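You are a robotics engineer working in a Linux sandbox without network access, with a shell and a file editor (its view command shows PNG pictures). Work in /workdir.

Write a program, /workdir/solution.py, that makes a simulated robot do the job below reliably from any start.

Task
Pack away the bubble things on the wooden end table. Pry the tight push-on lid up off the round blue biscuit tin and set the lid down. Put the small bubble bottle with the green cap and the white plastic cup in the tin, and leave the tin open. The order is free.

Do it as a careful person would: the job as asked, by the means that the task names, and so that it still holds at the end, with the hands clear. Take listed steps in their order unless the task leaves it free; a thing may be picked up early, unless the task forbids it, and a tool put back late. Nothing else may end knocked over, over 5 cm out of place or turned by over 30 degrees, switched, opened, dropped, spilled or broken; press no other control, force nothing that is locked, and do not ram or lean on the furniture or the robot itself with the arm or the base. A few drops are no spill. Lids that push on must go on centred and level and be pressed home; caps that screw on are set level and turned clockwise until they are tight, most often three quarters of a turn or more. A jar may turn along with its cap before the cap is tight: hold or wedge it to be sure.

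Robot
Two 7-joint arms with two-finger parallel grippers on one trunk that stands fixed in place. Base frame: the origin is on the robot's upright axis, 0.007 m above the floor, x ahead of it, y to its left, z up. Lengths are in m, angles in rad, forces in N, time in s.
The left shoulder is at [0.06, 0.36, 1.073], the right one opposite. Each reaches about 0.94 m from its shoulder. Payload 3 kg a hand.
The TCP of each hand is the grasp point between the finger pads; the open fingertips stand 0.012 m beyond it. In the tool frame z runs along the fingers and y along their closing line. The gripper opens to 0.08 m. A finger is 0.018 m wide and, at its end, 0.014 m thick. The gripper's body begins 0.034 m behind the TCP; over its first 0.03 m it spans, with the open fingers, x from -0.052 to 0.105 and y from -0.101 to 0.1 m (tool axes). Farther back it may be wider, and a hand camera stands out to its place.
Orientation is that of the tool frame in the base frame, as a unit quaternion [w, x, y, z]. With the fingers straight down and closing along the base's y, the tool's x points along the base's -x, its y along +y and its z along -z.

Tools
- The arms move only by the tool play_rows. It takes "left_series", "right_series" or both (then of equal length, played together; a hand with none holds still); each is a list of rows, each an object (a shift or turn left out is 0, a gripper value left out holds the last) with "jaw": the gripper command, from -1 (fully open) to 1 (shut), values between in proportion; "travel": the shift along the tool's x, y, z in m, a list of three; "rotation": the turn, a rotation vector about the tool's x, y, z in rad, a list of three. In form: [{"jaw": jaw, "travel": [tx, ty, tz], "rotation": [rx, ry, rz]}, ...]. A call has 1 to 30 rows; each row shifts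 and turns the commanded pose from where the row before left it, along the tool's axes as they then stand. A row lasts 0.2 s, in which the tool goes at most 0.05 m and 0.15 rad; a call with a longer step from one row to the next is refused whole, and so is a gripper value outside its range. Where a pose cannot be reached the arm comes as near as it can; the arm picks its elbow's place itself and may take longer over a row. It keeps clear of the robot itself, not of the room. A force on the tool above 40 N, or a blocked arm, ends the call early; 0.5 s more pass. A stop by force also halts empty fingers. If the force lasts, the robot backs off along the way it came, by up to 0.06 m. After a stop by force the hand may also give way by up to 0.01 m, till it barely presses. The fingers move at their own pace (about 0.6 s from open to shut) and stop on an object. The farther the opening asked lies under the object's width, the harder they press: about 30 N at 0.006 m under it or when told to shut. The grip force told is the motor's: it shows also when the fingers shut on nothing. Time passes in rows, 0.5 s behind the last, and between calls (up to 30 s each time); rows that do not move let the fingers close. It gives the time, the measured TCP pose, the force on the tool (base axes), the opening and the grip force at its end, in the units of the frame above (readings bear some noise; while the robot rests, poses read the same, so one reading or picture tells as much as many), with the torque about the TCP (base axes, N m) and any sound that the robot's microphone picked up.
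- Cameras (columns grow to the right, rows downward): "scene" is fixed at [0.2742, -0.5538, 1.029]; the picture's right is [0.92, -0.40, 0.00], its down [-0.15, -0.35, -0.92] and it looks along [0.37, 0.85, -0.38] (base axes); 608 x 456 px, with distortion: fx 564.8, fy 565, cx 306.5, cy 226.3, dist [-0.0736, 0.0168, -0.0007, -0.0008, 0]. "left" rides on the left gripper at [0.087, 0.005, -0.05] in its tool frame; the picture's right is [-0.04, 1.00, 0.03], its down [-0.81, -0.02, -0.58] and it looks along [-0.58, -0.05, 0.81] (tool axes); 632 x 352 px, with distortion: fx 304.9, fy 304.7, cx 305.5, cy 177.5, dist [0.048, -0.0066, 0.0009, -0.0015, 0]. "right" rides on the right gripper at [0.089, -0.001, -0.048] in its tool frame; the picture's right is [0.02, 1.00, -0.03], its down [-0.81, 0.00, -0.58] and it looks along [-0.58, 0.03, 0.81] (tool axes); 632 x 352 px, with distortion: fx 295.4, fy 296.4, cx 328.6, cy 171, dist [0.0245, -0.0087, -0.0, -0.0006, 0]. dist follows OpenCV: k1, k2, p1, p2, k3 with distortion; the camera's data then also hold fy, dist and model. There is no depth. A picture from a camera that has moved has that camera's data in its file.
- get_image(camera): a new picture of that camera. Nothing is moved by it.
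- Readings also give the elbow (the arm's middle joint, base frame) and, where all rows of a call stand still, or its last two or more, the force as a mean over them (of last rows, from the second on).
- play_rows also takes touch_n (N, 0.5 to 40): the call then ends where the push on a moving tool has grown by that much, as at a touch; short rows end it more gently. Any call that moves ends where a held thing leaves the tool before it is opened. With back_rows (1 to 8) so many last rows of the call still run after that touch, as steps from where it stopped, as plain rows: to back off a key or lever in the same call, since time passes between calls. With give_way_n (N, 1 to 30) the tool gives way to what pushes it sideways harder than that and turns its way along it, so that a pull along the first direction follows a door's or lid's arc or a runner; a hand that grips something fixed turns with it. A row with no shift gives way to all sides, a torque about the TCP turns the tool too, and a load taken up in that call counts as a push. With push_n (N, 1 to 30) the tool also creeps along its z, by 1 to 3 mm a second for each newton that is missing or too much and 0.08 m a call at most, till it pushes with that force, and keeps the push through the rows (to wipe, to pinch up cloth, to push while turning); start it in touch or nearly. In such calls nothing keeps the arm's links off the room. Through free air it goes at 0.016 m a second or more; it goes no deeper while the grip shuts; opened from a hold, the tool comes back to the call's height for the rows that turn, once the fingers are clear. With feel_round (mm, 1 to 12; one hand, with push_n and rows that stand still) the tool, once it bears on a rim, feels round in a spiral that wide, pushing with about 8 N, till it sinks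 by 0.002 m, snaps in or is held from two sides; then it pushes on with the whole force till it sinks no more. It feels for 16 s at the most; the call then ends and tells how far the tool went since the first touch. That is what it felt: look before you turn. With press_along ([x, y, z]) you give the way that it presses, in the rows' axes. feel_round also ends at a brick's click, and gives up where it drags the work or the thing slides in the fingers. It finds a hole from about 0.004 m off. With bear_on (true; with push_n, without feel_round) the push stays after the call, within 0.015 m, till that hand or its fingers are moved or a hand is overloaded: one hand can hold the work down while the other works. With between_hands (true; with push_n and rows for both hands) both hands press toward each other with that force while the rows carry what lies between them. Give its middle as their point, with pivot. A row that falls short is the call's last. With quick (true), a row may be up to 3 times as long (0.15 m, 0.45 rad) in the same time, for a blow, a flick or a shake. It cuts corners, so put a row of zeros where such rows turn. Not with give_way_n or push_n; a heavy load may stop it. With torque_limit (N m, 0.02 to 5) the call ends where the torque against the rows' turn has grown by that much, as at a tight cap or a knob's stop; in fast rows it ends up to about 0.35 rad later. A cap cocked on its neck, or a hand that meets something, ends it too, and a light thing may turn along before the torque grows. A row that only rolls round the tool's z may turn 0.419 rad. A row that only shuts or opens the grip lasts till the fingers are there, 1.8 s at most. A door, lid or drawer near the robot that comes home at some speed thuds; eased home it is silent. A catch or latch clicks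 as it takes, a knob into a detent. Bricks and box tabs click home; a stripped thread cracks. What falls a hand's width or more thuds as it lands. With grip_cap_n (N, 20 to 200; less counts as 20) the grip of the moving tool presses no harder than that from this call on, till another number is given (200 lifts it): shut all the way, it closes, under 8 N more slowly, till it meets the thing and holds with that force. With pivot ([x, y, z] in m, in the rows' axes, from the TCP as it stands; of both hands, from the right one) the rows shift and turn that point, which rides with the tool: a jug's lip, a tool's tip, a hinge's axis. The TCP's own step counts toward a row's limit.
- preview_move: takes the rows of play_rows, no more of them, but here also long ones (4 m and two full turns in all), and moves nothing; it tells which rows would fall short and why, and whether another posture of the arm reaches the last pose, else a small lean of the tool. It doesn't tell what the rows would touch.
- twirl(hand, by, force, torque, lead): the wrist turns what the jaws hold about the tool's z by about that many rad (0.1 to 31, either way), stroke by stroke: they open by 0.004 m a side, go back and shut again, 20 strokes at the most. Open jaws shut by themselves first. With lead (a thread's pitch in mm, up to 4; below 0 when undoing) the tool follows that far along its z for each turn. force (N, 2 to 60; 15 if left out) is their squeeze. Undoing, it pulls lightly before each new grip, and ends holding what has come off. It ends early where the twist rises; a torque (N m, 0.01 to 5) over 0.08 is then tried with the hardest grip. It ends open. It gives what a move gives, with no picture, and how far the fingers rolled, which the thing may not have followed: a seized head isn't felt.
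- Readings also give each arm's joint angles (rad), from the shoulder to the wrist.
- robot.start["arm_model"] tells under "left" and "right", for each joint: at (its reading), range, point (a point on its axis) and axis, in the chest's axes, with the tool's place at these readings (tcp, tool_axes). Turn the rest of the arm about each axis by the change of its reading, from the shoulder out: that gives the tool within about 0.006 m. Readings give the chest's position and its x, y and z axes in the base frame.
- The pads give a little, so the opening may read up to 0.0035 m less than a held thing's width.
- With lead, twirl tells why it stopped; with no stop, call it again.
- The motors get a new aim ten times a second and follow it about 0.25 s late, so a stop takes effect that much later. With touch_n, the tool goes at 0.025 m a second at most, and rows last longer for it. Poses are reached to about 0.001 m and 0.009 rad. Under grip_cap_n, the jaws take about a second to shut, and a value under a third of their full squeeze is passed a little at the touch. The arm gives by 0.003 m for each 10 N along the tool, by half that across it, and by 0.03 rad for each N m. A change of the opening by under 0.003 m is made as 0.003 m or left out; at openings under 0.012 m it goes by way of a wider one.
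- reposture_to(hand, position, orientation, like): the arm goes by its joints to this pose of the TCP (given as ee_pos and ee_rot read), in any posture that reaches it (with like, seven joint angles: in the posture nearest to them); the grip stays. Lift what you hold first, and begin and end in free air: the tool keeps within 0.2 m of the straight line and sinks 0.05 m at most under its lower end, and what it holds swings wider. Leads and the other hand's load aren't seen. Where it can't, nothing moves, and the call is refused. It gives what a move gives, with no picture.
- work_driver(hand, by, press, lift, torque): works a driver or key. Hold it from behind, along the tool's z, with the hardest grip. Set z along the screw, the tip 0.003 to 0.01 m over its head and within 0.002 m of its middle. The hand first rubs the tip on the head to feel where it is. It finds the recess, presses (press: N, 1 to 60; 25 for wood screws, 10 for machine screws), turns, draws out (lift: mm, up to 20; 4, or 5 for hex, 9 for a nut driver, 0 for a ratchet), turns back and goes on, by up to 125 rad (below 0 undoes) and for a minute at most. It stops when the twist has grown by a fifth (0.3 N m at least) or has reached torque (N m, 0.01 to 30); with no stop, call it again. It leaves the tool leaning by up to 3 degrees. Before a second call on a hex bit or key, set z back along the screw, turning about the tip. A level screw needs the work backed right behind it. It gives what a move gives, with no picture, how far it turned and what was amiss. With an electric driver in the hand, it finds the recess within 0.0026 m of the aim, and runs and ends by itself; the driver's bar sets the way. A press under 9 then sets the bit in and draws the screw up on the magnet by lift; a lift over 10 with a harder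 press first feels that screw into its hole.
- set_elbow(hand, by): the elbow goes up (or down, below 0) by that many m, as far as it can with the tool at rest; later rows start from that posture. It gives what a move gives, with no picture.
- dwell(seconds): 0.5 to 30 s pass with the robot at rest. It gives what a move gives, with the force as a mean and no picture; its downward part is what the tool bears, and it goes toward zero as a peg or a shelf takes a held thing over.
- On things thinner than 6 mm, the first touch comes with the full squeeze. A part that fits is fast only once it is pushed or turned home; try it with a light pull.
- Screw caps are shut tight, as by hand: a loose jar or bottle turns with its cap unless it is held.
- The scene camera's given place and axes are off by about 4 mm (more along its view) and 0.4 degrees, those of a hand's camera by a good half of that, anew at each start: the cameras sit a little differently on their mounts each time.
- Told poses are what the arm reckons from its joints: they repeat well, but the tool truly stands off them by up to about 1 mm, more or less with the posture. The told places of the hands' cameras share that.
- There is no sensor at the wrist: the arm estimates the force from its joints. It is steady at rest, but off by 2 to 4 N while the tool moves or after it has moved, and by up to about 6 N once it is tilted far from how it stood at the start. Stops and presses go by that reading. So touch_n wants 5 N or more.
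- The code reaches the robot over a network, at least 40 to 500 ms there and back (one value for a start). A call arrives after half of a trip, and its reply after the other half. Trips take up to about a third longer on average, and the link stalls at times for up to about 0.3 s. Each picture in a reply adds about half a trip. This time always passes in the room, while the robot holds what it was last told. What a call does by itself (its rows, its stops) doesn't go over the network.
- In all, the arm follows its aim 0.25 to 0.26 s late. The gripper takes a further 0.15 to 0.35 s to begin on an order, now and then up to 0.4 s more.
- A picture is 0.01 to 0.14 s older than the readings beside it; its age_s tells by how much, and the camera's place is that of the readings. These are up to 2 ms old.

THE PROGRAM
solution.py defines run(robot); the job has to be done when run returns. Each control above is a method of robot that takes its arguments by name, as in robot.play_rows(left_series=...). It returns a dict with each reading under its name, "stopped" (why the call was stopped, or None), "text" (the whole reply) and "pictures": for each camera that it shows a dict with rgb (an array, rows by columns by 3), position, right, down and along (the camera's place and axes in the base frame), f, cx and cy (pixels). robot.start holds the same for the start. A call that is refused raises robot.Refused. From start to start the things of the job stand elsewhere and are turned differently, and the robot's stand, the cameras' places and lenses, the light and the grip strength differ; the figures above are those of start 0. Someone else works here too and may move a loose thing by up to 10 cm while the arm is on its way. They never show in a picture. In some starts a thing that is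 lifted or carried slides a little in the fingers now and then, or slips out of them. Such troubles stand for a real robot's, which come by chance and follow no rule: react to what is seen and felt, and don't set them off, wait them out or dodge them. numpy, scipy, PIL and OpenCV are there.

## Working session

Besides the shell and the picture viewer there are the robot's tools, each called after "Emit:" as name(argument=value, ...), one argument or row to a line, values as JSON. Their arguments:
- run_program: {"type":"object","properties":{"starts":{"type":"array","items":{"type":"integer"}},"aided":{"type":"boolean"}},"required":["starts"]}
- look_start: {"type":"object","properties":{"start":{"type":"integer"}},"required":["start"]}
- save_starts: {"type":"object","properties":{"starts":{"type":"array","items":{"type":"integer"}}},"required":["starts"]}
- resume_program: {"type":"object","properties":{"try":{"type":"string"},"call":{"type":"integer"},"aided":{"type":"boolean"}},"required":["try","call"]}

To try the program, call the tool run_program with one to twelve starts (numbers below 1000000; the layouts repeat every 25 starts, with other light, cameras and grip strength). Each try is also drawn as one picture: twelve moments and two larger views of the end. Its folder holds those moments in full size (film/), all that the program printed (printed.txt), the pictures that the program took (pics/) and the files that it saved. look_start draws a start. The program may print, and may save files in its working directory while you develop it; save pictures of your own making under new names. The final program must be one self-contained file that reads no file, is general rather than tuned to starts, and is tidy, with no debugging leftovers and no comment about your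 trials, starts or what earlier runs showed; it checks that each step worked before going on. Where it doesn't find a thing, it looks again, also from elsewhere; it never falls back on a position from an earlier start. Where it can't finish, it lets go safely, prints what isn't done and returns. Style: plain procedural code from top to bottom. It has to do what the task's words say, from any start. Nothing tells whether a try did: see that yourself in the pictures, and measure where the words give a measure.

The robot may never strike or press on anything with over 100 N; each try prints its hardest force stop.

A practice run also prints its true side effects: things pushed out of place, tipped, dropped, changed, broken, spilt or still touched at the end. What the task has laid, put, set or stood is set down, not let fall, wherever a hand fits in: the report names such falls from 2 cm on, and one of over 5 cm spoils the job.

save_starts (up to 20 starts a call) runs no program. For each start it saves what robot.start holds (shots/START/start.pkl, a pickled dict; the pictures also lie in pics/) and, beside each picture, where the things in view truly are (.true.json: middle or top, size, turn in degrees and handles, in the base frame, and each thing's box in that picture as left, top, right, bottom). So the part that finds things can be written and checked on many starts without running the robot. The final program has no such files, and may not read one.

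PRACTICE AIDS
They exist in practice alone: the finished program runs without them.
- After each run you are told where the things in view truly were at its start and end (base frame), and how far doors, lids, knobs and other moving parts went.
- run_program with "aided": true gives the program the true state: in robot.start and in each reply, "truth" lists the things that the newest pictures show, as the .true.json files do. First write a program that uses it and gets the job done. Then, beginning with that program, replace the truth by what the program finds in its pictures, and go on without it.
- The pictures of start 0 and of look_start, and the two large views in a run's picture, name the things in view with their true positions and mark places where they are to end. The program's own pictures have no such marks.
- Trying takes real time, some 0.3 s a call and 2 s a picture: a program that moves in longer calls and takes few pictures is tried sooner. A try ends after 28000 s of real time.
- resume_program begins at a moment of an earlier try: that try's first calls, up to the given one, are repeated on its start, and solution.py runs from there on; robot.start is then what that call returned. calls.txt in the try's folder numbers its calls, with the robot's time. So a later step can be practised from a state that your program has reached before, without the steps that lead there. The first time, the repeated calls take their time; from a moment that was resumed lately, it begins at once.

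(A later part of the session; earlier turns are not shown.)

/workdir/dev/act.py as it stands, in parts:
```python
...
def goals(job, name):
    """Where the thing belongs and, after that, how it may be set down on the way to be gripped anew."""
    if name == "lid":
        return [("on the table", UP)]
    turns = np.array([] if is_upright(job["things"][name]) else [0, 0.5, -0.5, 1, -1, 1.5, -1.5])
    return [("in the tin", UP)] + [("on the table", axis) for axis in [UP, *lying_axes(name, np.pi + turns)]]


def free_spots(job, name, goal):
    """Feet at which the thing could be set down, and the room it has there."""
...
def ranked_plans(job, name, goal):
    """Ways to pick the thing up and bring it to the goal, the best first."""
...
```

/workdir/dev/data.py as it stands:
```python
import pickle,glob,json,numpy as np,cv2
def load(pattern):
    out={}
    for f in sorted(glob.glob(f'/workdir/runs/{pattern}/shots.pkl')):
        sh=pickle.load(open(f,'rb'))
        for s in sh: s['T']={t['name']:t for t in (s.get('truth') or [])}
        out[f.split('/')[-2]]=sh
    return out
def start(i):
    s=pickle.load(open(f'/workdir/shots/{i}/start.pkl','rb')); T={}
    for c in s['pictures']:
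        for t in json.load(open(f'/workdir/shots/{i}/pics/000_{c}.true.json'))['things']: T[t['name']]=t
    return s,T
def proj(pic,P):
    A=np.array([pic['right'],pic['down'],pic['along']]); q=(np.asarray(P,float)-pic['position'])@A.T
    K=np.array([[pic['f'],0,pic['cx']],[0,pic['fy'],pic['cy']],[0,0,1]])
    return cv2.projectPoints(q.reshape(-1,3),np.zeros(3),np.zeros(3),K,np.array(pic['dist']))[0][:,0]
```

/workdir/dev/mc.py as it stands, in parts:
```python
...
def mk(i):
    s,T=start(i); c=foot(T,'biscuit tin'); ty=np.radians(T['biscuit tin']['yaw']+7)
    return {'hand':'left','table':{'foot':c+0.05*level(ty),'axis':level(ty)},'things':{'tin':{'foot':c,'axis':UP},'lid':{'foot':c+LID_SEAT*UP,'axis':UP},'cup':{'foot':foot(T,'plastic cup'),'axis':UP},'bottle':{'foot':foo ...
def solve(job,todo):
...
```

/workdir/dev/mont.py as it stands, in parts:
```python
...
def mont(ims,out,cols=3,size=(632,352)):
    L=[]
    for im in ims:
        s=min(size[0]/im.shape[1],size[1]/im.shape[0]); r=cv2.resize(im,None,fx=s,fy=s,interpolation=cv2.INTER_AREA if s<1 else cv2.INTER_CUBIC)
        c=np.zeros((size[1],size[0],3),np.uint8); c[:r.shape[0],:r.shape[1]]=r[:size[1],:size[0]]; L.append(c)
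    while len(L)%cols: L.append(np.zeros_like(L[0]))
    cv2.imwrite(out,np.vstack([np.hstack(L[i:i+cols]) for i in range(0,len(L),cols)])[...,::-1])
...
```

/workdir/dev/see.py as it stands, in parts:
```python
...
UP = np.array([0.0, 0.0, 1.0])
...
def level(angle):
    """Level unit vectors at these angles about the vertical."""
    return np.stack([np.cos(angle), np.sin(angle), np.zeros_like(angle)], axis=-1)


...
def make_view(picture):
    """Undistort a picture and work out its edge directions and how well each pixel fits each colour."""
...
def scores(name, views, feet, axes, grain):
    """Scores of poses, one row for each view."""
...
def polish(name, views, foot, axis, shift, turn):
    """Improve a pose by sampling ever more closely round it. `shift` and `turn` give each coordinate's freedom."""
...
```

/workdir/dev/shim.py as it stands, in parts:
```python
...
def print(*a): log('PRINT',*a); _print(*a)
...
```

Emit:
run_program(
  starts=[224,300,301,302,303,304,305,306,307,308,309,318],
  aided=true,
)

```text
start 224: the program ran to its end; ended at 138 s after 91 calls; force stops 0; side effects: none; picture: runs/013_start224/film.png
truly, at the start (base frame, m): biscuit tin middle [0.619, 0.048, 0.572], turned -50.0 degrees; bubble bottle middle [0.592, -0.206, 0.598], turned -146.0 degrees; plastic cup middle [0.763, -0.038, 0.575], turned -33.0 degrees; bubble bottle cap middle [0.592, -0.206, 0.658], turned -146.0 degrees; lid middle [0.619, 0.048, 0.618], turned -50.0 degrees
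truly, at the end (base frame, m): biscuit tin middle [0.619, 0.048, 0.572], turned -50.0 degrees; bubble bottle middle [0.581, 0.017, 0.602], turned -106.0 degrees; plastic cup middle [0.65, 0.074, 0.579], turned -12.0 degrees; bubble bottle cap middle [0.581, 0.017, 0.662], turned -106.0 degrees
truly, parts that move: recliner sofa door side release lever turns from 0 (shut) to 35 (open) degrees: -0 at the start, -0 to -0 on the way, -0 at the end
Set the lid down on the table.
Set the cup down in the tin.
Set the bottle down in the tin.
Done: the lid lies on the table, and the cup and the bottle stand in the open tin.

start 300: the program ran to its end; ended at 108 s after 88 calls; force stops 0; side effects: none; picture: runs/013_start300/film.png
truly, at the start (base frame, m): biscuit tin middle [0.641, 0.21, 0.565], turned -40.0 degrees; bubble bottle middle [0.579, 0.061, 0.591], turned -77.0 degrees; plastic cup middle [0.65, -0.053, 0.568], turned -81.0 degrees; bubble bottle cap middle [0.579, 0.061, 0.651], turned -77.0 degrees; lid middle [0.641, 0.21, 0.611], turned -40.0 degrees
truly, at the end (base frame, m): biscuit tin middle [0.641, 0.211, 0.565], turned -40.0 degrees; bubble bottle middle [0.6, 0.227, 0.595], turned -57.0 degrees; plastic cup middle [0.679, 0.197, 0.572], turned 0.0 degrees; bubble bottle cap middle [0.6, 0.227, 0.655], turned -57.0 degrees
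Set the lid down on the table.
Set the cup down in the tin.
Set the bottle down in the tin.
Done: the lid lies on the table, and the cup and the bottle stand in the open tin.

start 301: the program ran to its end; ended at 139 s after 89 calls; force stops 0; side effects: none; picture: runs/013_start301/film.png
truly, at the start (base frame, m): biscuit tin middle [0.618, 0.15, 0.581], turned -49.0 degrees; bubble bottle middle [0.69, -0.025, 0.607], turned -136.0 degrees; plastic cup middle [0.636, -0.137, 0.584], turned -59.0 degrees; bubble bottle cap middle [0.69, -0.025, 0.667], turned -136.0 degrees; lid middle [0.618, 0.15, 0.627], turned -49.0 degrees
truly, at the end (base frame, m): biscuit tin middle [0.619, 0.151, 0.581], turned -49.0 degrees; bubble bottle middle [0.572, 0.167, 0.611], turned -125.0 degrees; plastic cup middle [0.655, 0.136, 0.588], turned -9.0 degrees; bubble bottle cap middle [0.572, 0.167, 0.671], turned -125.0 degrees; lid middle [0.421, 0.076, 0.556], turned -59.0 degrees
Set the lid down on the table.
Set the cup down in the tin.
Set the bottle down in the tin.
Done: the lid lies on the table, and the cup and the bottle stand in the open tin.

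start 302: the program ran to its end; ended at 108 s after 91 calls; force stops 0; side effects: none; picture: runs/013_start302/film.png
truly, at the start (base frame, m): biscuit tin middle [0.604, 0.137, 0.575], turned -44.0 degrees; bubble bottle middle [0.554, -0.023, 0.6], turned 172.0 degrees; plastic cup middle [0.645, -0.119, 0.578], turned -94.0 degrees; bubble bottle cap middle [0.554, -0.023, 0.66], turned 172.0 degrees; lid middle [0.604, 0.137, 0.62], turned -44.0 degrees
truly, at the end (base frame, m): biscuit tin middle [0.605, 0.138, 0.575], turned -44.0 degrees; bubble bottle middle [0.559, 0.152, 0.604], turned -169.0 degrees; plastic cup middle [0.642, 0.123, 0.582], turned -103.0 degrees; bubble bottle cap middle [0.559, 0.152, 0.664], turned -169.0 degrees; lid middle [0.412, 0.046, 0.549], turned -114.0 degrees
Set the lid down on the table.
Set the cup down in the tin.
Set the bottle down in the tin.
Done: the lid lies on the table, and the cup and the bottle stand in the open tin.

start 303: the program ran to its end; ended at 164 s after 108 calls; force stops 0; side effects: none; picture: runs/013_start303/film.png
truly, at the start (base frame, m): biscuit tin middle [0.575, 0.191, 0.569], turned -41.0 degrees; bubble bottle middle [0.784, 0.047, 0.595], turned 103.0 degrees; plastic cup middle [0.634, -0.075, 0.572], turned -145.0 degrees; lid middle [0.575, 0.191, 0.615], turned -41.0 degrees; bubble bottle cap middle [0.784, 0.047, 0.655], turned 103.0 degrees
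truly, at the end (base frame, m): biscuit tin middle [0.576, 0.193, 0.569], turned -41.0 degrees; bubble bottle middle [0.53, 0.206, 0.599], turned 106.0 degrees; plastic cup middle [0.612, 0.174, 0.576], turned -123.0 degrees; bubble bottle cap middle [0.53, 0.206, 0.659], turned 106.0 degrees
truly, parts that move: recliner sofa door side release lever turns from 0 (shut) to 35 (open) degrees: -0 at the start, -0 to -0 on the way, -0 at the end
Set the lid down on the table.
Set the cup down in the tin.
The bottle has slipped out of the fingers; looking for it.
Set the bottle down in the tin.
Done: the lid lies on the table, and the cup and the bottle stand in the open tin.

start 304: the program ran to its end; ended at 117 s after 91 calls; force stops 0; side effects: none; picture: runs/013_start304/film.png
truly, at the start (base frame, m): biscuit tin middle [0.615, 0.166, 0.565], turned -47.0 degrees; bubble bottle middle [0.66, 0.007, 0.591], turned -106.0 degrees; plastic cup middle [0.585, -0.028, 0.568], turned 50.0 degrees; lid middle [0.615, 0.166, 0.611], turned -47.0 degrees; bubble bottle cap middle [0.66, 0.007, 0.651], turned -106.0 degrees
truly, at the end (base frame, m): biscuit tin middle [0.615, 0.166, 0.565], turned -47.0 degrees; bubble bottle middle [0.579, 0.196, 0.595], turned -96.0 degrees; plastic cup middle [0.644, 0.142, 0.572], turned 20.0 degrees; bubble bottle cap middle [0.579, 0.196, 0.655], turned -96.0 degrees; lid middle [0.421, 0.09, 0.54], turned -57.0 degrees
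Set the lid down on the table.
Set the cup down in the tin.
Set the bottle down in the tin.
Done: the lid lies on the table, and the cup and the bottle stand in the open tin.

start 305: the program ran to its end; ended at 146 s after 92 calls; force stops 0; side effects: none; picture: runs/013_start305/film.png
truly, at the start (base frame, m): biscuit tin middle [0.619, 0.095, 0.582], turned -45.0 degrees; bubble bottle middle [0.666, -0.078, 0.608], turned 73.0 degrees; plastic cup middle [0.677, -0.231, 0.585], turned -161.0 degrees; lid middle [0.619, 0.095, 0.628], turned -45.0 degrees; bubble bottle cap middle [0.666, -0.078, 0.668], turned 73.0 degrees
truly, at the end (base frame, m): biscuit tin middle [0.62, 0.096, 0.582], turned -45.0 degrees; bubble bottle middle [0.628, 0.055, 0.612], turned 82.0 degrees; plastic cup middle [0.579, 0.127, 0.589], turned -120.0 degrees; bubble bottle cap middle [0.628, 0.055, 0.672], turned 82.0 degrees; lid middle [0.431, 0.01, 0.557], turned -105.0 degrees
Set the lid down on the table.
Set the bottle down in the tin.
Set the cup down in the tin.
Done: the lid lies on the table, and the cup and the bottle stand in the open tin.

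start 306: the program ran to its end; ended at 132 s after 89 calls; force stops 0; side effects: none; picture: runs/013_start306/film.png
truly, at the start (base frame, m): biscuit tin middle [0.569, 0.172, 0.572], turned -42.0 degrees; bubble bottle middle [0.789, 0.063, 0.598], turned -165.0 degrees; plastic cup middle [0.5, -0.072, 0.575], turned 80.0 degrees; lid middle [0.569, 0.172, 0.618], turned -42.0 degrees; bubble bottle cap middle [0.789, 0.063, 0.658], turned -165.0 degrees
truly, at the end (base frame, m): biscuit tin middle [0.569, 0.171, 0.572], turned -42.0 degrees; bubble bottle middle [0.518, 0.197, 0.602], turned -165.0 degrees; plastic cup middle [0.602, 0.164, 0.579], turned 160.0 degrees; bubble bottle cap middle [0.518, 0.197, 0.662], turned -165.0 degrees
truly, parts that move: recliner sofa door side release lever turns from 0 (shut) to 35 (open) degrees: -0 at the start, -0 to -0 on the way, -0 at the end
Set the lid down on the table.
Set the cup down in the tin.
Set the bottle down in the tin.
Done: the lid lies on the table, and the cup and the bottle stand in the open tin.

start 307: the program ran to its end; ended at 158 s after 92 calls; force stops 0; side effects: none; picture: runs/013_start307/film.png
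truly, at the start (base frame, m): biscuit tin middle [0.636, 0.202, 0.568], turned -39.0 degrees; bubble bottle middle [0.803, 0.285, 0.594], turned -102.0 degrees; plastic cup middle [0.729, -0.097, 0.571], turned -160.0 degrees; lid middle [0.636, 0.202, 0.614], turned -39.0 degrees; bubble bottle cap middle [0.803, 0.285, 0.654], turned -102.0 degrees
truly, at the end (base frame, m): biscuit tin middle [0.636, 0.202, 0.568], turned -39.0 degrees; bubble bottle middle [0.675, 0.232, 0.598], turned -102.0 degrees; plastic cup middle [0.603, 0.172, 0.575], turned -89.0 degrees; bubble bottle cap middle [0.675, 0.232, 0.658], turned -102.0 degrees
truly, parts that move: recliner sofa door side release lever turns from 0 (shut) to 35 (open) degrees: -0 at the start, -0 to -0 on the way, -0 at the end
Set the lid down on the table.
Set the cup down in the tin.
Set the bottle down in the tin.
Done: the lid lies on the table, and the cup and the bottle stand in the open tin.

start 308: the program ran to its end; ended at 124 s after 92 calls; force stops 0; side effects: none; picture: runs/013_start308/film.png
truly, at the start (base frame, m): biscuit tin middle [0.58, 0.114, 0.572], turned -45.0 degrees; bubble bottle middle [0.698, 0.017, 0.597], turned 161.0 degrees; plastic cup middle [0.701, -0.118, 0.575], turned 31.0 degrees; bubble bottle cap middle [0.698, 0.017, 0.657], turned 161.0 degrees; lid middle [0.58, 0.114, 0.617], turned -45.0 degrees
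truly, at the end (base frame, m): biscuit tin middle [0.58, 0.115, 0.572], turned -45.0 degrees; bubble bottle middle [0.625, 0.131, 0.601], turned 170.0 degrees; plastic cup middle [0.549, 0.088, 0.579], turned 111.0 degrees; bubble bottle cap middle [0.625, 0.131, 0.661], turned 170.0 degrees; lid middle [0.549, -0.095, 0.546], turned -55.0 degrees
Set the lid down on the table.
Set the cup down in the tin.
Set the bottle down in the tin.
Done: the lid lies on the table, and the cup and the bottle stand in the open tin.

start 309: the program ran to its end; ended at 108 s after 90 calls; force stops 0; side effects: none; picture: runs/013_start309/film.png
truly, at the start (base frame, m): biscuit tin middle [0.535, -0.349, 0.566], turned -90.0 degrees; bubble bottle middle [0.7, -0.509, 0.592], turned -100.0 degrees; plastic cup middle [0.578, -0.506, 0.569], turned -138.0 degrees; lid middle [0.535, -0.349, 0.612], turned -90.0 degrees; bubble bottle cap middle [0.7, -0.509, 0.652], turned -100.0 degrees
truly, at the end (base frame, m): biscuit tin middle [0.534, -0.35, 0.566], turned -90.0 degrees; bubble bottle middle [0.581, -0.348, 0.596], turned -90.0 degrees; plastic cup middle [0.494, -0.35, 0.573], turned -107.0 degrees; bubble bottle cap middle [0.581, -0.348, 0.656], turned -90.0 degrees; lid middle [0.416, -0.533, 0.54], turned -120.0 degrees
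truly, parts that move: recliner sofa door side release lever turns from 0 (shut) to 35 (open) degrees: -0 at the start, -0 to -0 on the way, -0 at the end
Set the lid down on the table.
Set the cup down in the tin.
Set the bottle down in the tin.
Done: the lid lies on the table, and the cup and the bottle stand in the open tin.

start 318: the program ran to its end; ended at 115 s after 90 calls; force stops 0; side effects: none; picture: runs/013_start318/film.png
truly, at the start (base frame, m): biscuit tin middle [0.64, 0.17, 0.567], turned -41.0 degrees; bubble bottle middle [0.684, -0.036, 0.592], turned 130.0 degrees; plastic cup middle [0.615, -0.114, 0.57], turned 50.0 degrees; bubble bottle cap middle [0.684, -0.036, 0.652], turned 130.0 degrees; lid middle [0.64, 0.17, 0.612], turned -41.0 degrees
truly, at the end (base frame, m): biscuit tin middle [0.64, 0.17, 0.567], turned -41.0 degrees; bubble bottle middle [0.685, 0.154, 0.596], turned 140.0 degrees; plastic cup middle [0.598, 0.168, 0.574], turned 140.0 degrees; bubble bottle cap middle [0.685, 0.154, 0.656], turned 140.0 degrees
Set the lid down on the table.
Set the cup down in the tin.
Set the bottle down in the tin.
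Done: the lid lies on the table, and the cup and the bottle stand in the open tin.
```

```bash
cd /workdir && python3 dev/stats.py '013*'; grep -H "left the tool\|thud" runs/0*/log.txt | cut -c1-190
```

```text
table 12 score [0.49 0.52 0.68] xy [0. 0. 0.] z 0.0
('near', '1', 'bottle', '') 39 score [0.49 0.51 0.76] xy [2.02 4.67 5.02] z 1.9
('near', '1', 'cup', '') 36 score [0.53 0.58 0.78] xy [1.62 4.81 5.28] z 1.9
('near', '1', 'lid', '') 24 score [0.61 0.62 0.7 ] xy [2.34 3.7  4.24] z 9.0
('near', '2', 'bottle', '') 23 score [0.39 0.45 0.65] xy [ 5.57 17.88 23.66] z 1.9
('near', '2', 'bottle', 'placed') 1 score [0.29 0.29 0.29] xy [6.24 6.24 6.24] z 0.3
('near', '2', 'cup', '') 13 score [0.23 0.4  0.82] xy [  4.73 110.94 266.2 ] z 1.9
('near', '2', 'cup', 'placed') 11 score [0.58 0.58 0.7 ] xy [ 4.97  9.86 11.38] z 1.9
('near', '2', 'lid', 'placed') 24 score [0.37 0.39 0.56] xy [ 5.79  8.69 15.14] z 0.9
('near', '2', 'tin', '') 36 score [0.55 0.64 0.79] xy [4.05 8.74 9.09] z 2.4
('near', '9', 'lid', '') 12 score [0.6  0.61 0.68] xy [1.16 2.9  3.32] z 1.0
('search', '', 'bottle', '') 36 score [0.64 0.65 0.74] xy [2.72 4.17 5.28] z 8.0
('search', '', 'bottle', 'placed') 13 score [0.55 0.57 0.67] xy [2.69 4.43 4.47] z 5.2
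('search', '', 'cup', '') 25 score [0.6  0.71 0.87] xy [  2.66   7.99 148.07] z 8.0
('search', '', 'cup', 'placed') 24 score [0.64 0.65 0.73] xy [2.9  5.58 6.07] z 1.9
('search', '', 'lid', '') 12 score [0.81 0.81 0.85] xy [2.93 4.81 4.85] z 9.0
('search', '', 'lid', 'placed') 37 score [0.62 0.63 0.82] xy [2.38 4.87 5.94] z 0.9
('search', '', 'tin', '') 49 score [0.71 0.71 0.81] xy [2.42 5.33 5.71] z 7.5
013_start304  22.5 feel [ 0.619  0.165  0.62  -0.349  0.209 -0.   ] short 0.0054
013_start305  11.1 search 3 lid [0.623 0.093 0.603] ax [0. 0. 1.] score 0.84 total 2.46 ERR [ 4.5 -1.6 -9. ] tilt 0 0.5s
013_start305  11.1 search 3 cup [ 0.677 -0.239  0.532] ax [0. 0. 1.] score 0.78 total 1.91 ERR [ 0.4 -7.8 -8. ] tilt 0 0.3s
013_start305  26.3 feel [ 0.622  0.094  0.634 -0.524  0.     0.   ] short 0.0073
013_start305  36.5 near 2 bottle [ 0.655 -0.099  0.54 ] ax [0. 0. 1.] score 0.59 total 1.18 ERR [-10.9 -21.    0.3] tilt 0
013_start305  55.2 search 3 cup [ 0.67  -0.083  0.54 ] ax [0. 0. 1.] score 0.60 total 1.72 ERR [ -7.1 147.9   0.3] tilt 0 0.9s
013_start305  77.4 near 2 lid [ 0.428 -0.005  0.54 ] ax [0. 0. 1.] score 0.73 total 1.46 ERR [ -2.7 -14.9  -0.7] tilt 0
013_start308  31.8 grip lid [0.031 0.    0.   ] -> [0.031 0.    0.   ] true tilt 8 rel [-0.003  0.    -0.016]
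runs/010_start105/log.txt: 106.0   play left 7 None [0.6648, -0.0782, 0.7444] w 0.0 F [-0.2, 0.2, -1.0] stopped in row 5 (left hand): the held thing left the tool; the commanded pose is now 
runs/010_start106/log.txt:  92.7   play left 7 None [0.7868, 0.0655, 0.7391] w 0.0081 F [-0.2, -1.5, -0.7] stopped in row 5 (left hand): the held thing left the tool; the commanded pose is n
runs/013_start303/log.txt: 114.0   play left 7 None [0.7812, 0.0487, 0.7353] w 0.0 F [1.6, -0.6, -0.4] stopped in row 5 (left hand): the held thing left the tool; the commanded pose is now t
```

```bash
cd /workdir && grep -v "near 2" runs/013_start305/log.txt | sed -n 13,24p | cut -c1-230; cat > dev/t13.py <<'E'
import sys; sys.path.insert(0,'/workdir/dev')
from data import *; from core import *; from mont import mont
np.set_printoptions(precision=3,suppress=True,linewidth=220)
def foot(T,n): t=T[n]; return np.array([*t['centre'][:2],t['foot_top_z'][0]])
sh=load('013_start305')['013_start305']; T={}
for s in sh: T.update(s['T']); s['A']=dict(T)
print([(s['tag'],s['cam']) for s in sh])
S=[s for s in sh if s['tag']=='55.2']; V=[make_view(s['pic']) for s in S]; c=foot(S[-1]['A'],'plastic cup')
print(scores('cup',V,c[None],UP,.003).ravel(),scores('cup',V,c[None],UP,.01).ravel(),polish('cup',V,c,UP,(.005,.005,0),0.),scores('cup',V,np.array([[.67,-.083,.54]]),UP,.003).ravel())
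for v in V: print(polish('cup',[v],c,UP,(.005,.005,0),0.)['foot']-c)
mont([s['pic']['rgb'] for s in S]+[(255*np.dstack([v['colours']['white'],v['colours']['pale'],v['colours']['blue']])).astype(np.uint8) for v in V],'dev/z.png')
E
python3 dev/t13.py
```

```text
  30.7   play left 3 None [0.62, 0.0954, 0.6461] w 0.02 F [1.5, -0.6, -1.2]  ['heard: pop']
  32.5 stands True False
  36.5 grip lid [0.031 0.    0.   ] -> [0.031 0.    0.   ] true tilt 0 rel [-0.     0.001 -0.015]
  44.2   play left 26 None [0.4306, 0.0098, 0.5711] w 0.02 F [-0.4, -0.2, 1.2] stopped in row 24 (left hand): the force on the tool changed by as much as was asked; the  []
  44.2 feel [ 0.431  0.009  0.571 -1.571  0.     0.   ] short -0.0002
  47.7   play left 1 -1 [0.4305, 0.0097, 0.571] w 0.0795 F [1.3, -0.4, 0.3]  []
  47.7 PRINT Set the lid down on the table.
  55.2 search 3 tin [0.621 0.094 0.54 ] ax [0. 0. 1.] score 0.71 total 2.00 ERR [ 0.9 -1.7  0.8] tilt 0 0.3s
  55.2 search 3 lid [0.433 0.008 0.54 ] ax [0. 0. 1.] score 0.84 total 2.23 ERR [ 2.4 -1.9 -0.7] tilt 0 0.3s
  55.2 search 3 cup [ 0.67  -0.083  0.54 ] ax [0. 0. 1.] score 0.60 total 1.72 ERR [ -7.1 147.9   0.3] tilt 0 0.9s
  55.2 search 3 bottle [ 0.668 -0.082  0.54 ] ax [0. 0. 1.] score 0.71 total 1.82 ERR [ 2.1 -4.4  0.3] tilt 0 0.5s
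  55.2 PLAN ['cup', 'bottle'] ('bottle', 'the tin', '1.0', 'left', 0, 0.0, '[ 0.668 -0.082  0.668 -0.698  0.     0.   ]', '0.020', '[ 0.628  0.055  0.672 -0.524  0.     0.   ]', '0.020') table [0.662 0.058 0.54 ] 0.66 1.1s
[('5.9', 'left'), ('5.9', 'right'), ('5.9', 'scene'), ('11.1', 'left'), ('11.1', 'right'), ('11.1', 'scene'), ('17.9', 'left'), ('19.5', 'left'), ('32.5', 'right'), ('32.5', 'scene'), ('36.5', 'left'), ('36.5', 'right'), ('36.5', 'scene'), ('55.2', 'left'), ('55.2', 'right'), ('55.2', 'scene'), ('64.2', 'left'), ('65.8', 'left'), ('69.9', 'left'), ('77.4', 'left'), ('77.4', 'right'), ('77.4', 'scene'), ('94.4', 'left'), ('94.4', 'right'), ('94.4', 'scene'), ('107.8', 'right'), ('109.4', 'right'), ('113.4', 'right'), ('122.8', 'right'), ('122.8', 'left'), ('122.8', 'scene'), ('144.8', 'right'), ('144.8', 'left'), ('144.8', 'scene')]
[0.193 0.831 0.217] [0.283 0.876 0.475] {'shape': 'cup', 'foot': array([ 0.678, -0.239,  0.54 ]), 'axis': array([0., 0., 1.]), 'score': np.float64(0.72468526083606), 'total': np.float64(1.6302652580553034)} [0.508 0.648 0.559]
[-0.006  0.002  0.   ]
[ 0.002 -0.003  0.   ]
[-0.007 -0.014  0.   ]
```

View /workdir/dev/z.png

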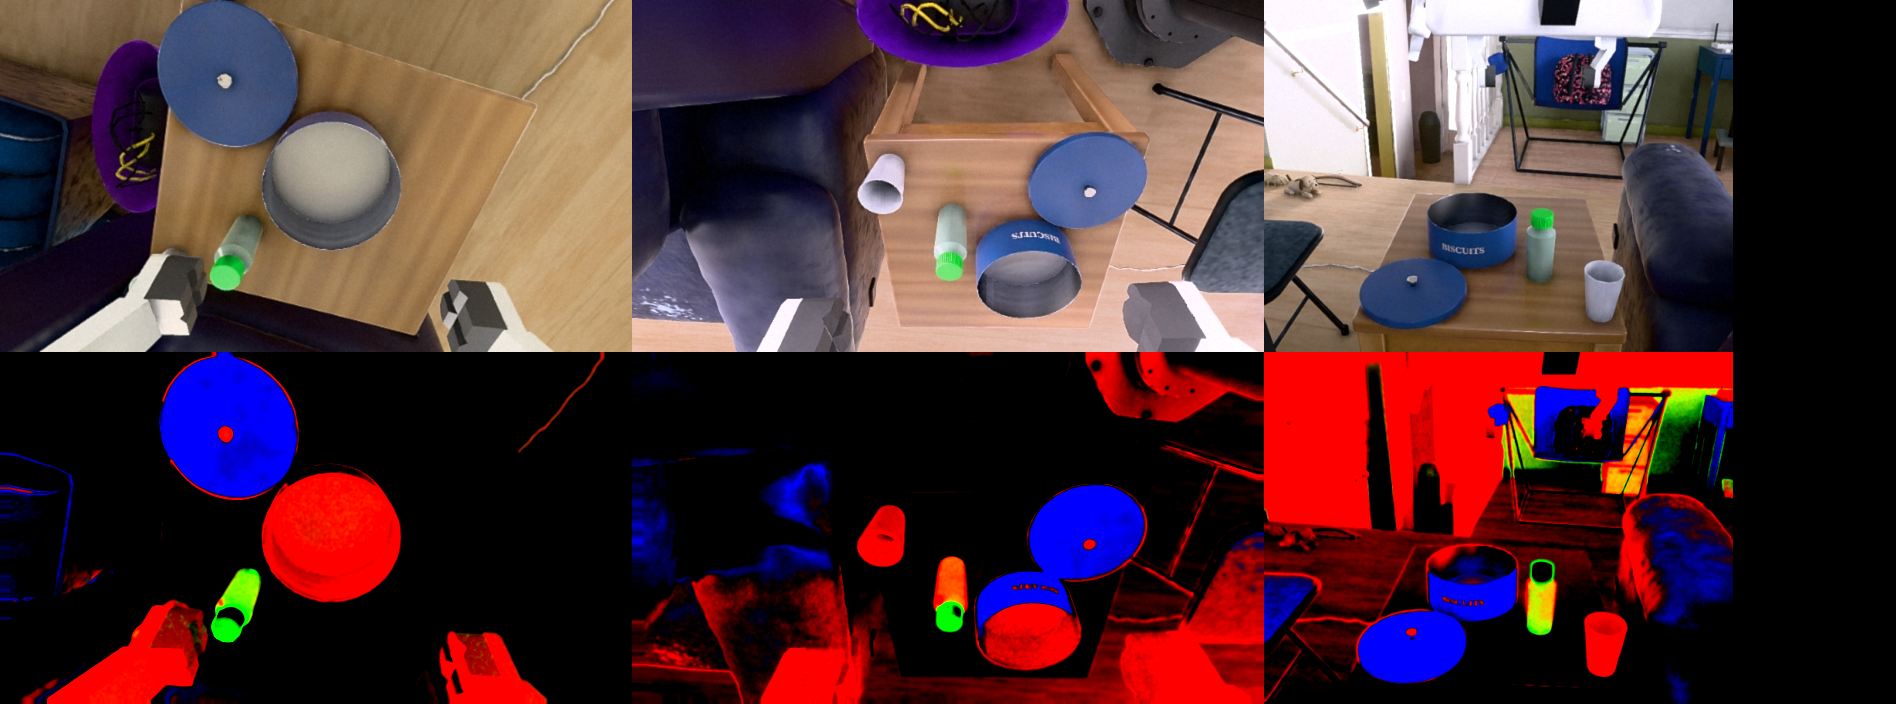

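```bash
cd /workdir && ls runs/007_start10; grep -n -i "bottle" runs/007_start10/printed.txt | head -20 | cut -c1-250; grep -n "left the tool" -B4 -A2 runs/007_start10/calls.txt | cut -c1-260; for r in 010_start105 010_start106 013_start303; do grep -v "near 2" runs/$r/log.txt | grep "left the tool" -B6 -A7 | grep "PLAN\|play\|search . bottle" | cut -c1-200; done
```

```text
calls.txt
film.png
printed.txt
shots.pkl
solution.py
16:bubble bottle (np.float64(0.0269056048976068), 'left', np.float64(0.13962634015954636), array([ 0.719, -0.007,  0.651]), np.float64(-0.5081286353697015), array([0.68 , 0.137, 0.653]), np.float64(-0.3452699805437813), np.float64(0.025), np.float64(
17:bubble bottle rel [-0.0001 -0.0005 -0.0584] tilt 0 foot 0.000 w 0.043 g 27.9 F [-1.4, -0.5, 0.8]
18:bubble bottle rel [ 0.0002  0.     -0.058 ] tilt 0 foot 0.033 w 0.043 g 28.2 F [-0.8, 0.4, -2.3]
19:bubble bottle rel [ 0.0003 -0.0006 -0.0589] tilt 0 foot 0.072 w 0.043 g 28.1 F [-1.0, -0.1, -2.4]
21:bubble bottle rel [-0.0368 -0.0907 -0.2091] tilt 89 foot -0.009 w 0.032 g 0.0 F [-0.3, -0.4, 0.0]
24:bubble bottle [0.683, -0.098, 0.551] 89 -0.009
26:bubble bottle cap [0.66, -0.153, 0.552] 89 0.001
31:t=65.1 bubble bottle slid [ 0.009  -0.0972  0.1501] tilt 0->89 w 0.032 foot -0.009 stopped in row 2 (left hand): the held thing left the tool; 
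32:t=66.9 bubble bottle slid [-0.0679 -0.1215  0.0138] tilt 89->89 w 0.0 foot -0.009 
  91.1 PLAN ['bottle'] ('bottle', True, 'left', np.float64(0.0), array([ 0.663, -0.08 ,  0.669, -0.698,  0.   ,  0.   ]), np.float64(0.02), array([ 0.66 ,  0.109,  0.673, -0.349,  0.   ,  0.   ]), np.
 104.2   play left 1 1 [0.6655, -0.0782, 0.6687] w 0.0429 F [-0.3, 1.2, 0.5]  []
 106.0   play left 7 None [0.6648, -0.0782, 0.7444] w 0.0 F [-0.2, 0.2, -1.0] stopped in row 5 (left hand): the held thing left the tool; the commanded pose is now the  []
 108.9   play left 1 -1 [0.6648, -0.0783, 0.7444] w 0.0796 F [-0.9, 0.9, 0.0]  []
 113.3 search 4 bottle [ 0.664 -0.078  0.541] ax [0. 0. 1.] score 0.72 total 2.41 ERR [-1.8 -0.7  0.7] tilt 0 0.4s
  77.2 PLAN ['bottle'] ('bottle', True, 'left', np.float64(16.0), array([ 0.789,  0.064,  0.659, -0.349, -0.279,  0.   ]), np.float64(0.02), array([ 0.522,  0.19 ,  0.663, -0.349, -0.279,  0.   ]), np
  91.0   play left 1 1 [0.7868, 0.0655, 0.659] w 0.0429 F [1.0, -1.0, 1.3]  []
  92.7   play left 7 None [0.7868, 0.0655, 0.7391] w 0.0081 F [-0.2, -1.5, -0.7] stopped in row 5 (left hand): the held thing left the tool; the commanded pose is now the  []
  95.7   play left 1 -1 [0.7871, 0.0654, 0.7395] w 0.0798 F [0.0, -1.3, -0.4]  []
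 100.4 search 4 bottle [0.789 0.065 0.531] ax [0. 0. 1.] score 0.70 total 2.63 ERR [-1.1  0.2  0.7] tilt 0 0.4s
 100.4 PLAN ['bottle'] ('bottle', True, 'left', np.float64(16.0), array([ 0.789,  0.065,  0.659, -0.349, -0.279,  0.   ]), np.float64(0.02), array([ 0.523,  0.191,  0.663, -0.349, -0.279,  0.   ]), np
  94.5 PLAN ['bottle'] ('bottle', 'the tin', '1.0', 'left', 8, 0.0, '[ 0.782  0.045  0.655 -0.349 -0.14   0.   ]', '0.020', '[ 0.529  0.207  0.659 -0.349 -0.14   0.   ]', '0.018') table [0.616 0.158 0
 111.8   play left 1 1 [0.7819, 0.0488, 0.6547] w 0.0428 F [1.6, 0.3, 0.3]  []
 114.0   play left 7 None [0.7812, 0.0487, 0.7353] w 0.0 F [1.6, -0.6, -0.4] stopped in row 5 (left hand): the held thing left the tool; the commanded pose is now the  []
 117.3   play left 1 -1 [0.7812, 0.0486, 0.7355] w 0.08 F [2.0, -0.6, -0.4]  []
 122.6 search 3 bottle [0.781 0.044 0.527] ax [0. 0. 1.] score 0.67 total 1.80 ERR [-1.6 -1.8  0. ] tilt 0 0.5s
 122.6 PLAN ['bottle'] ('bottle', 'the tin', '1.0', 'left', 8, 0.0, '[ 0.781  0.044  0.655 -0.349 -0.14   0.   ]', '0.020', '[ 0.529  0.207  0.659 -0.349 -0.14   0.   ]', '0.018') table [0.616 0.158 0
```

```bash
cd /workdir && cat > dev/t14.py <<'E'
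import sys; sys.path.insert(0,'/workdir/dev')
from mc import *
job=mk(2); solve(job,['lid']); solve(job,['cup']); print({n:t['foot'] for n,t in job['things'].items()})
job['things']['bottle']['axis']=level(np.array(0.))
for turn in np.radians(np.arange(0,360,30)):
    ax=level(np.array(turn)); feet,room=free_spots(job,'bottle',('on the table',ax)); o=f'{np.degrees(turn):4.0f}'
    idx=[]
    for i in np.argsort(-room):
        if all(np.linalg.norm(feet[i]-feet[j])>.1 for j in idx): idx.append(i)
    for i in idx[:3]:
        job['things']['bottle']={'foot':feet[i],'axis':ax}; o+=f' | {feet[i][:2]} {room[i]:.3f}'
        for g in goals(job,'bottle')[:2]:
            P=ranked_plans(job,'bottle',g); o+=' --' if not P else f" {P[0]['hand'][0]}{np.degrees(P[0]['grip'][1]):.0f}/{1000*P[0]['room']:.0f}"
    print(o)
E
python3 dev/t14.py
```

```text
{'tin': array([0.604, 0.137, 0.532]), 'lid': array([0.63 , 0.345, 0.532]), 'cup': array([0.642, 0.123, 0.536]), 'bottle': array([ 0.554, -0.023,  0.532])}
   0 | [ 0.564 -0.033] 0.012 -- -- | [0.744 0.167] 0.003 -- -- | [0.464 0.007] 0.002 -- --
  30 | [ 0.604 -0.053] 0.013 -- -- | [0.744 0.087] 0.008 -- -- | [0.464 0.107] 0.004 -- --
  60 | [0.744 0.047] 0.013 -- -- | [ 0.664 -0.073] 0.013 -- -- | [0.504 0.047] 0.006 -- --
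  90 | [0.764 0.067] 0.012 -- -- | [ 0.664 -0.113] 0.005 -- -- | [0.564 0.007] 0.004 -- --
 120 | [0.804 0.107] 0.012 -- -- | [ 0.524 -0.013] 0.006 -- -- | [ 0.644 -0.113] 0.006 -- --
 150 | [ 0.644 -0.073] 0.012 l-75/3 l-75/3 | [0.844 0.147] 0.009 -- -- | [ 0.544 -0.013] 0.008 r75/13 r75/12
 180 | [ 0.704 -0.033] 0.011 -- -- | [0.864 0.167] 0.005 -- --
 210 | [0.724 0.007] 0.013 l60/3 l60/3 | [0.804 0.087] 0.008 -- -- | [0.844 0.187] 0.003 -- --
 240 | [0.804 0.147] 0.014 -- -- | [0.724 0.027] 0.012 l75/12 l75/12
 270 | [0.764 0.187] 0.013 -- -- | [0.644 0.007] 0.004 r75/4 r75/4 | [0.724 0.087] 0.002 r-75/5 r-75/5
 300 | [0.744 0.227] 0.013 -- -- | [0.464 0.087] 0.007 l60/11 l60/11 | [0.604 0.007] 0.006 r75/13 r75/14
 330 | [ 0.544 -0.013] 0.012 r75/13 r75/14 | [0.724 0.227] 0.009 -- -- | [0.444 0.047] 0.009 l75/3 l75/3
```

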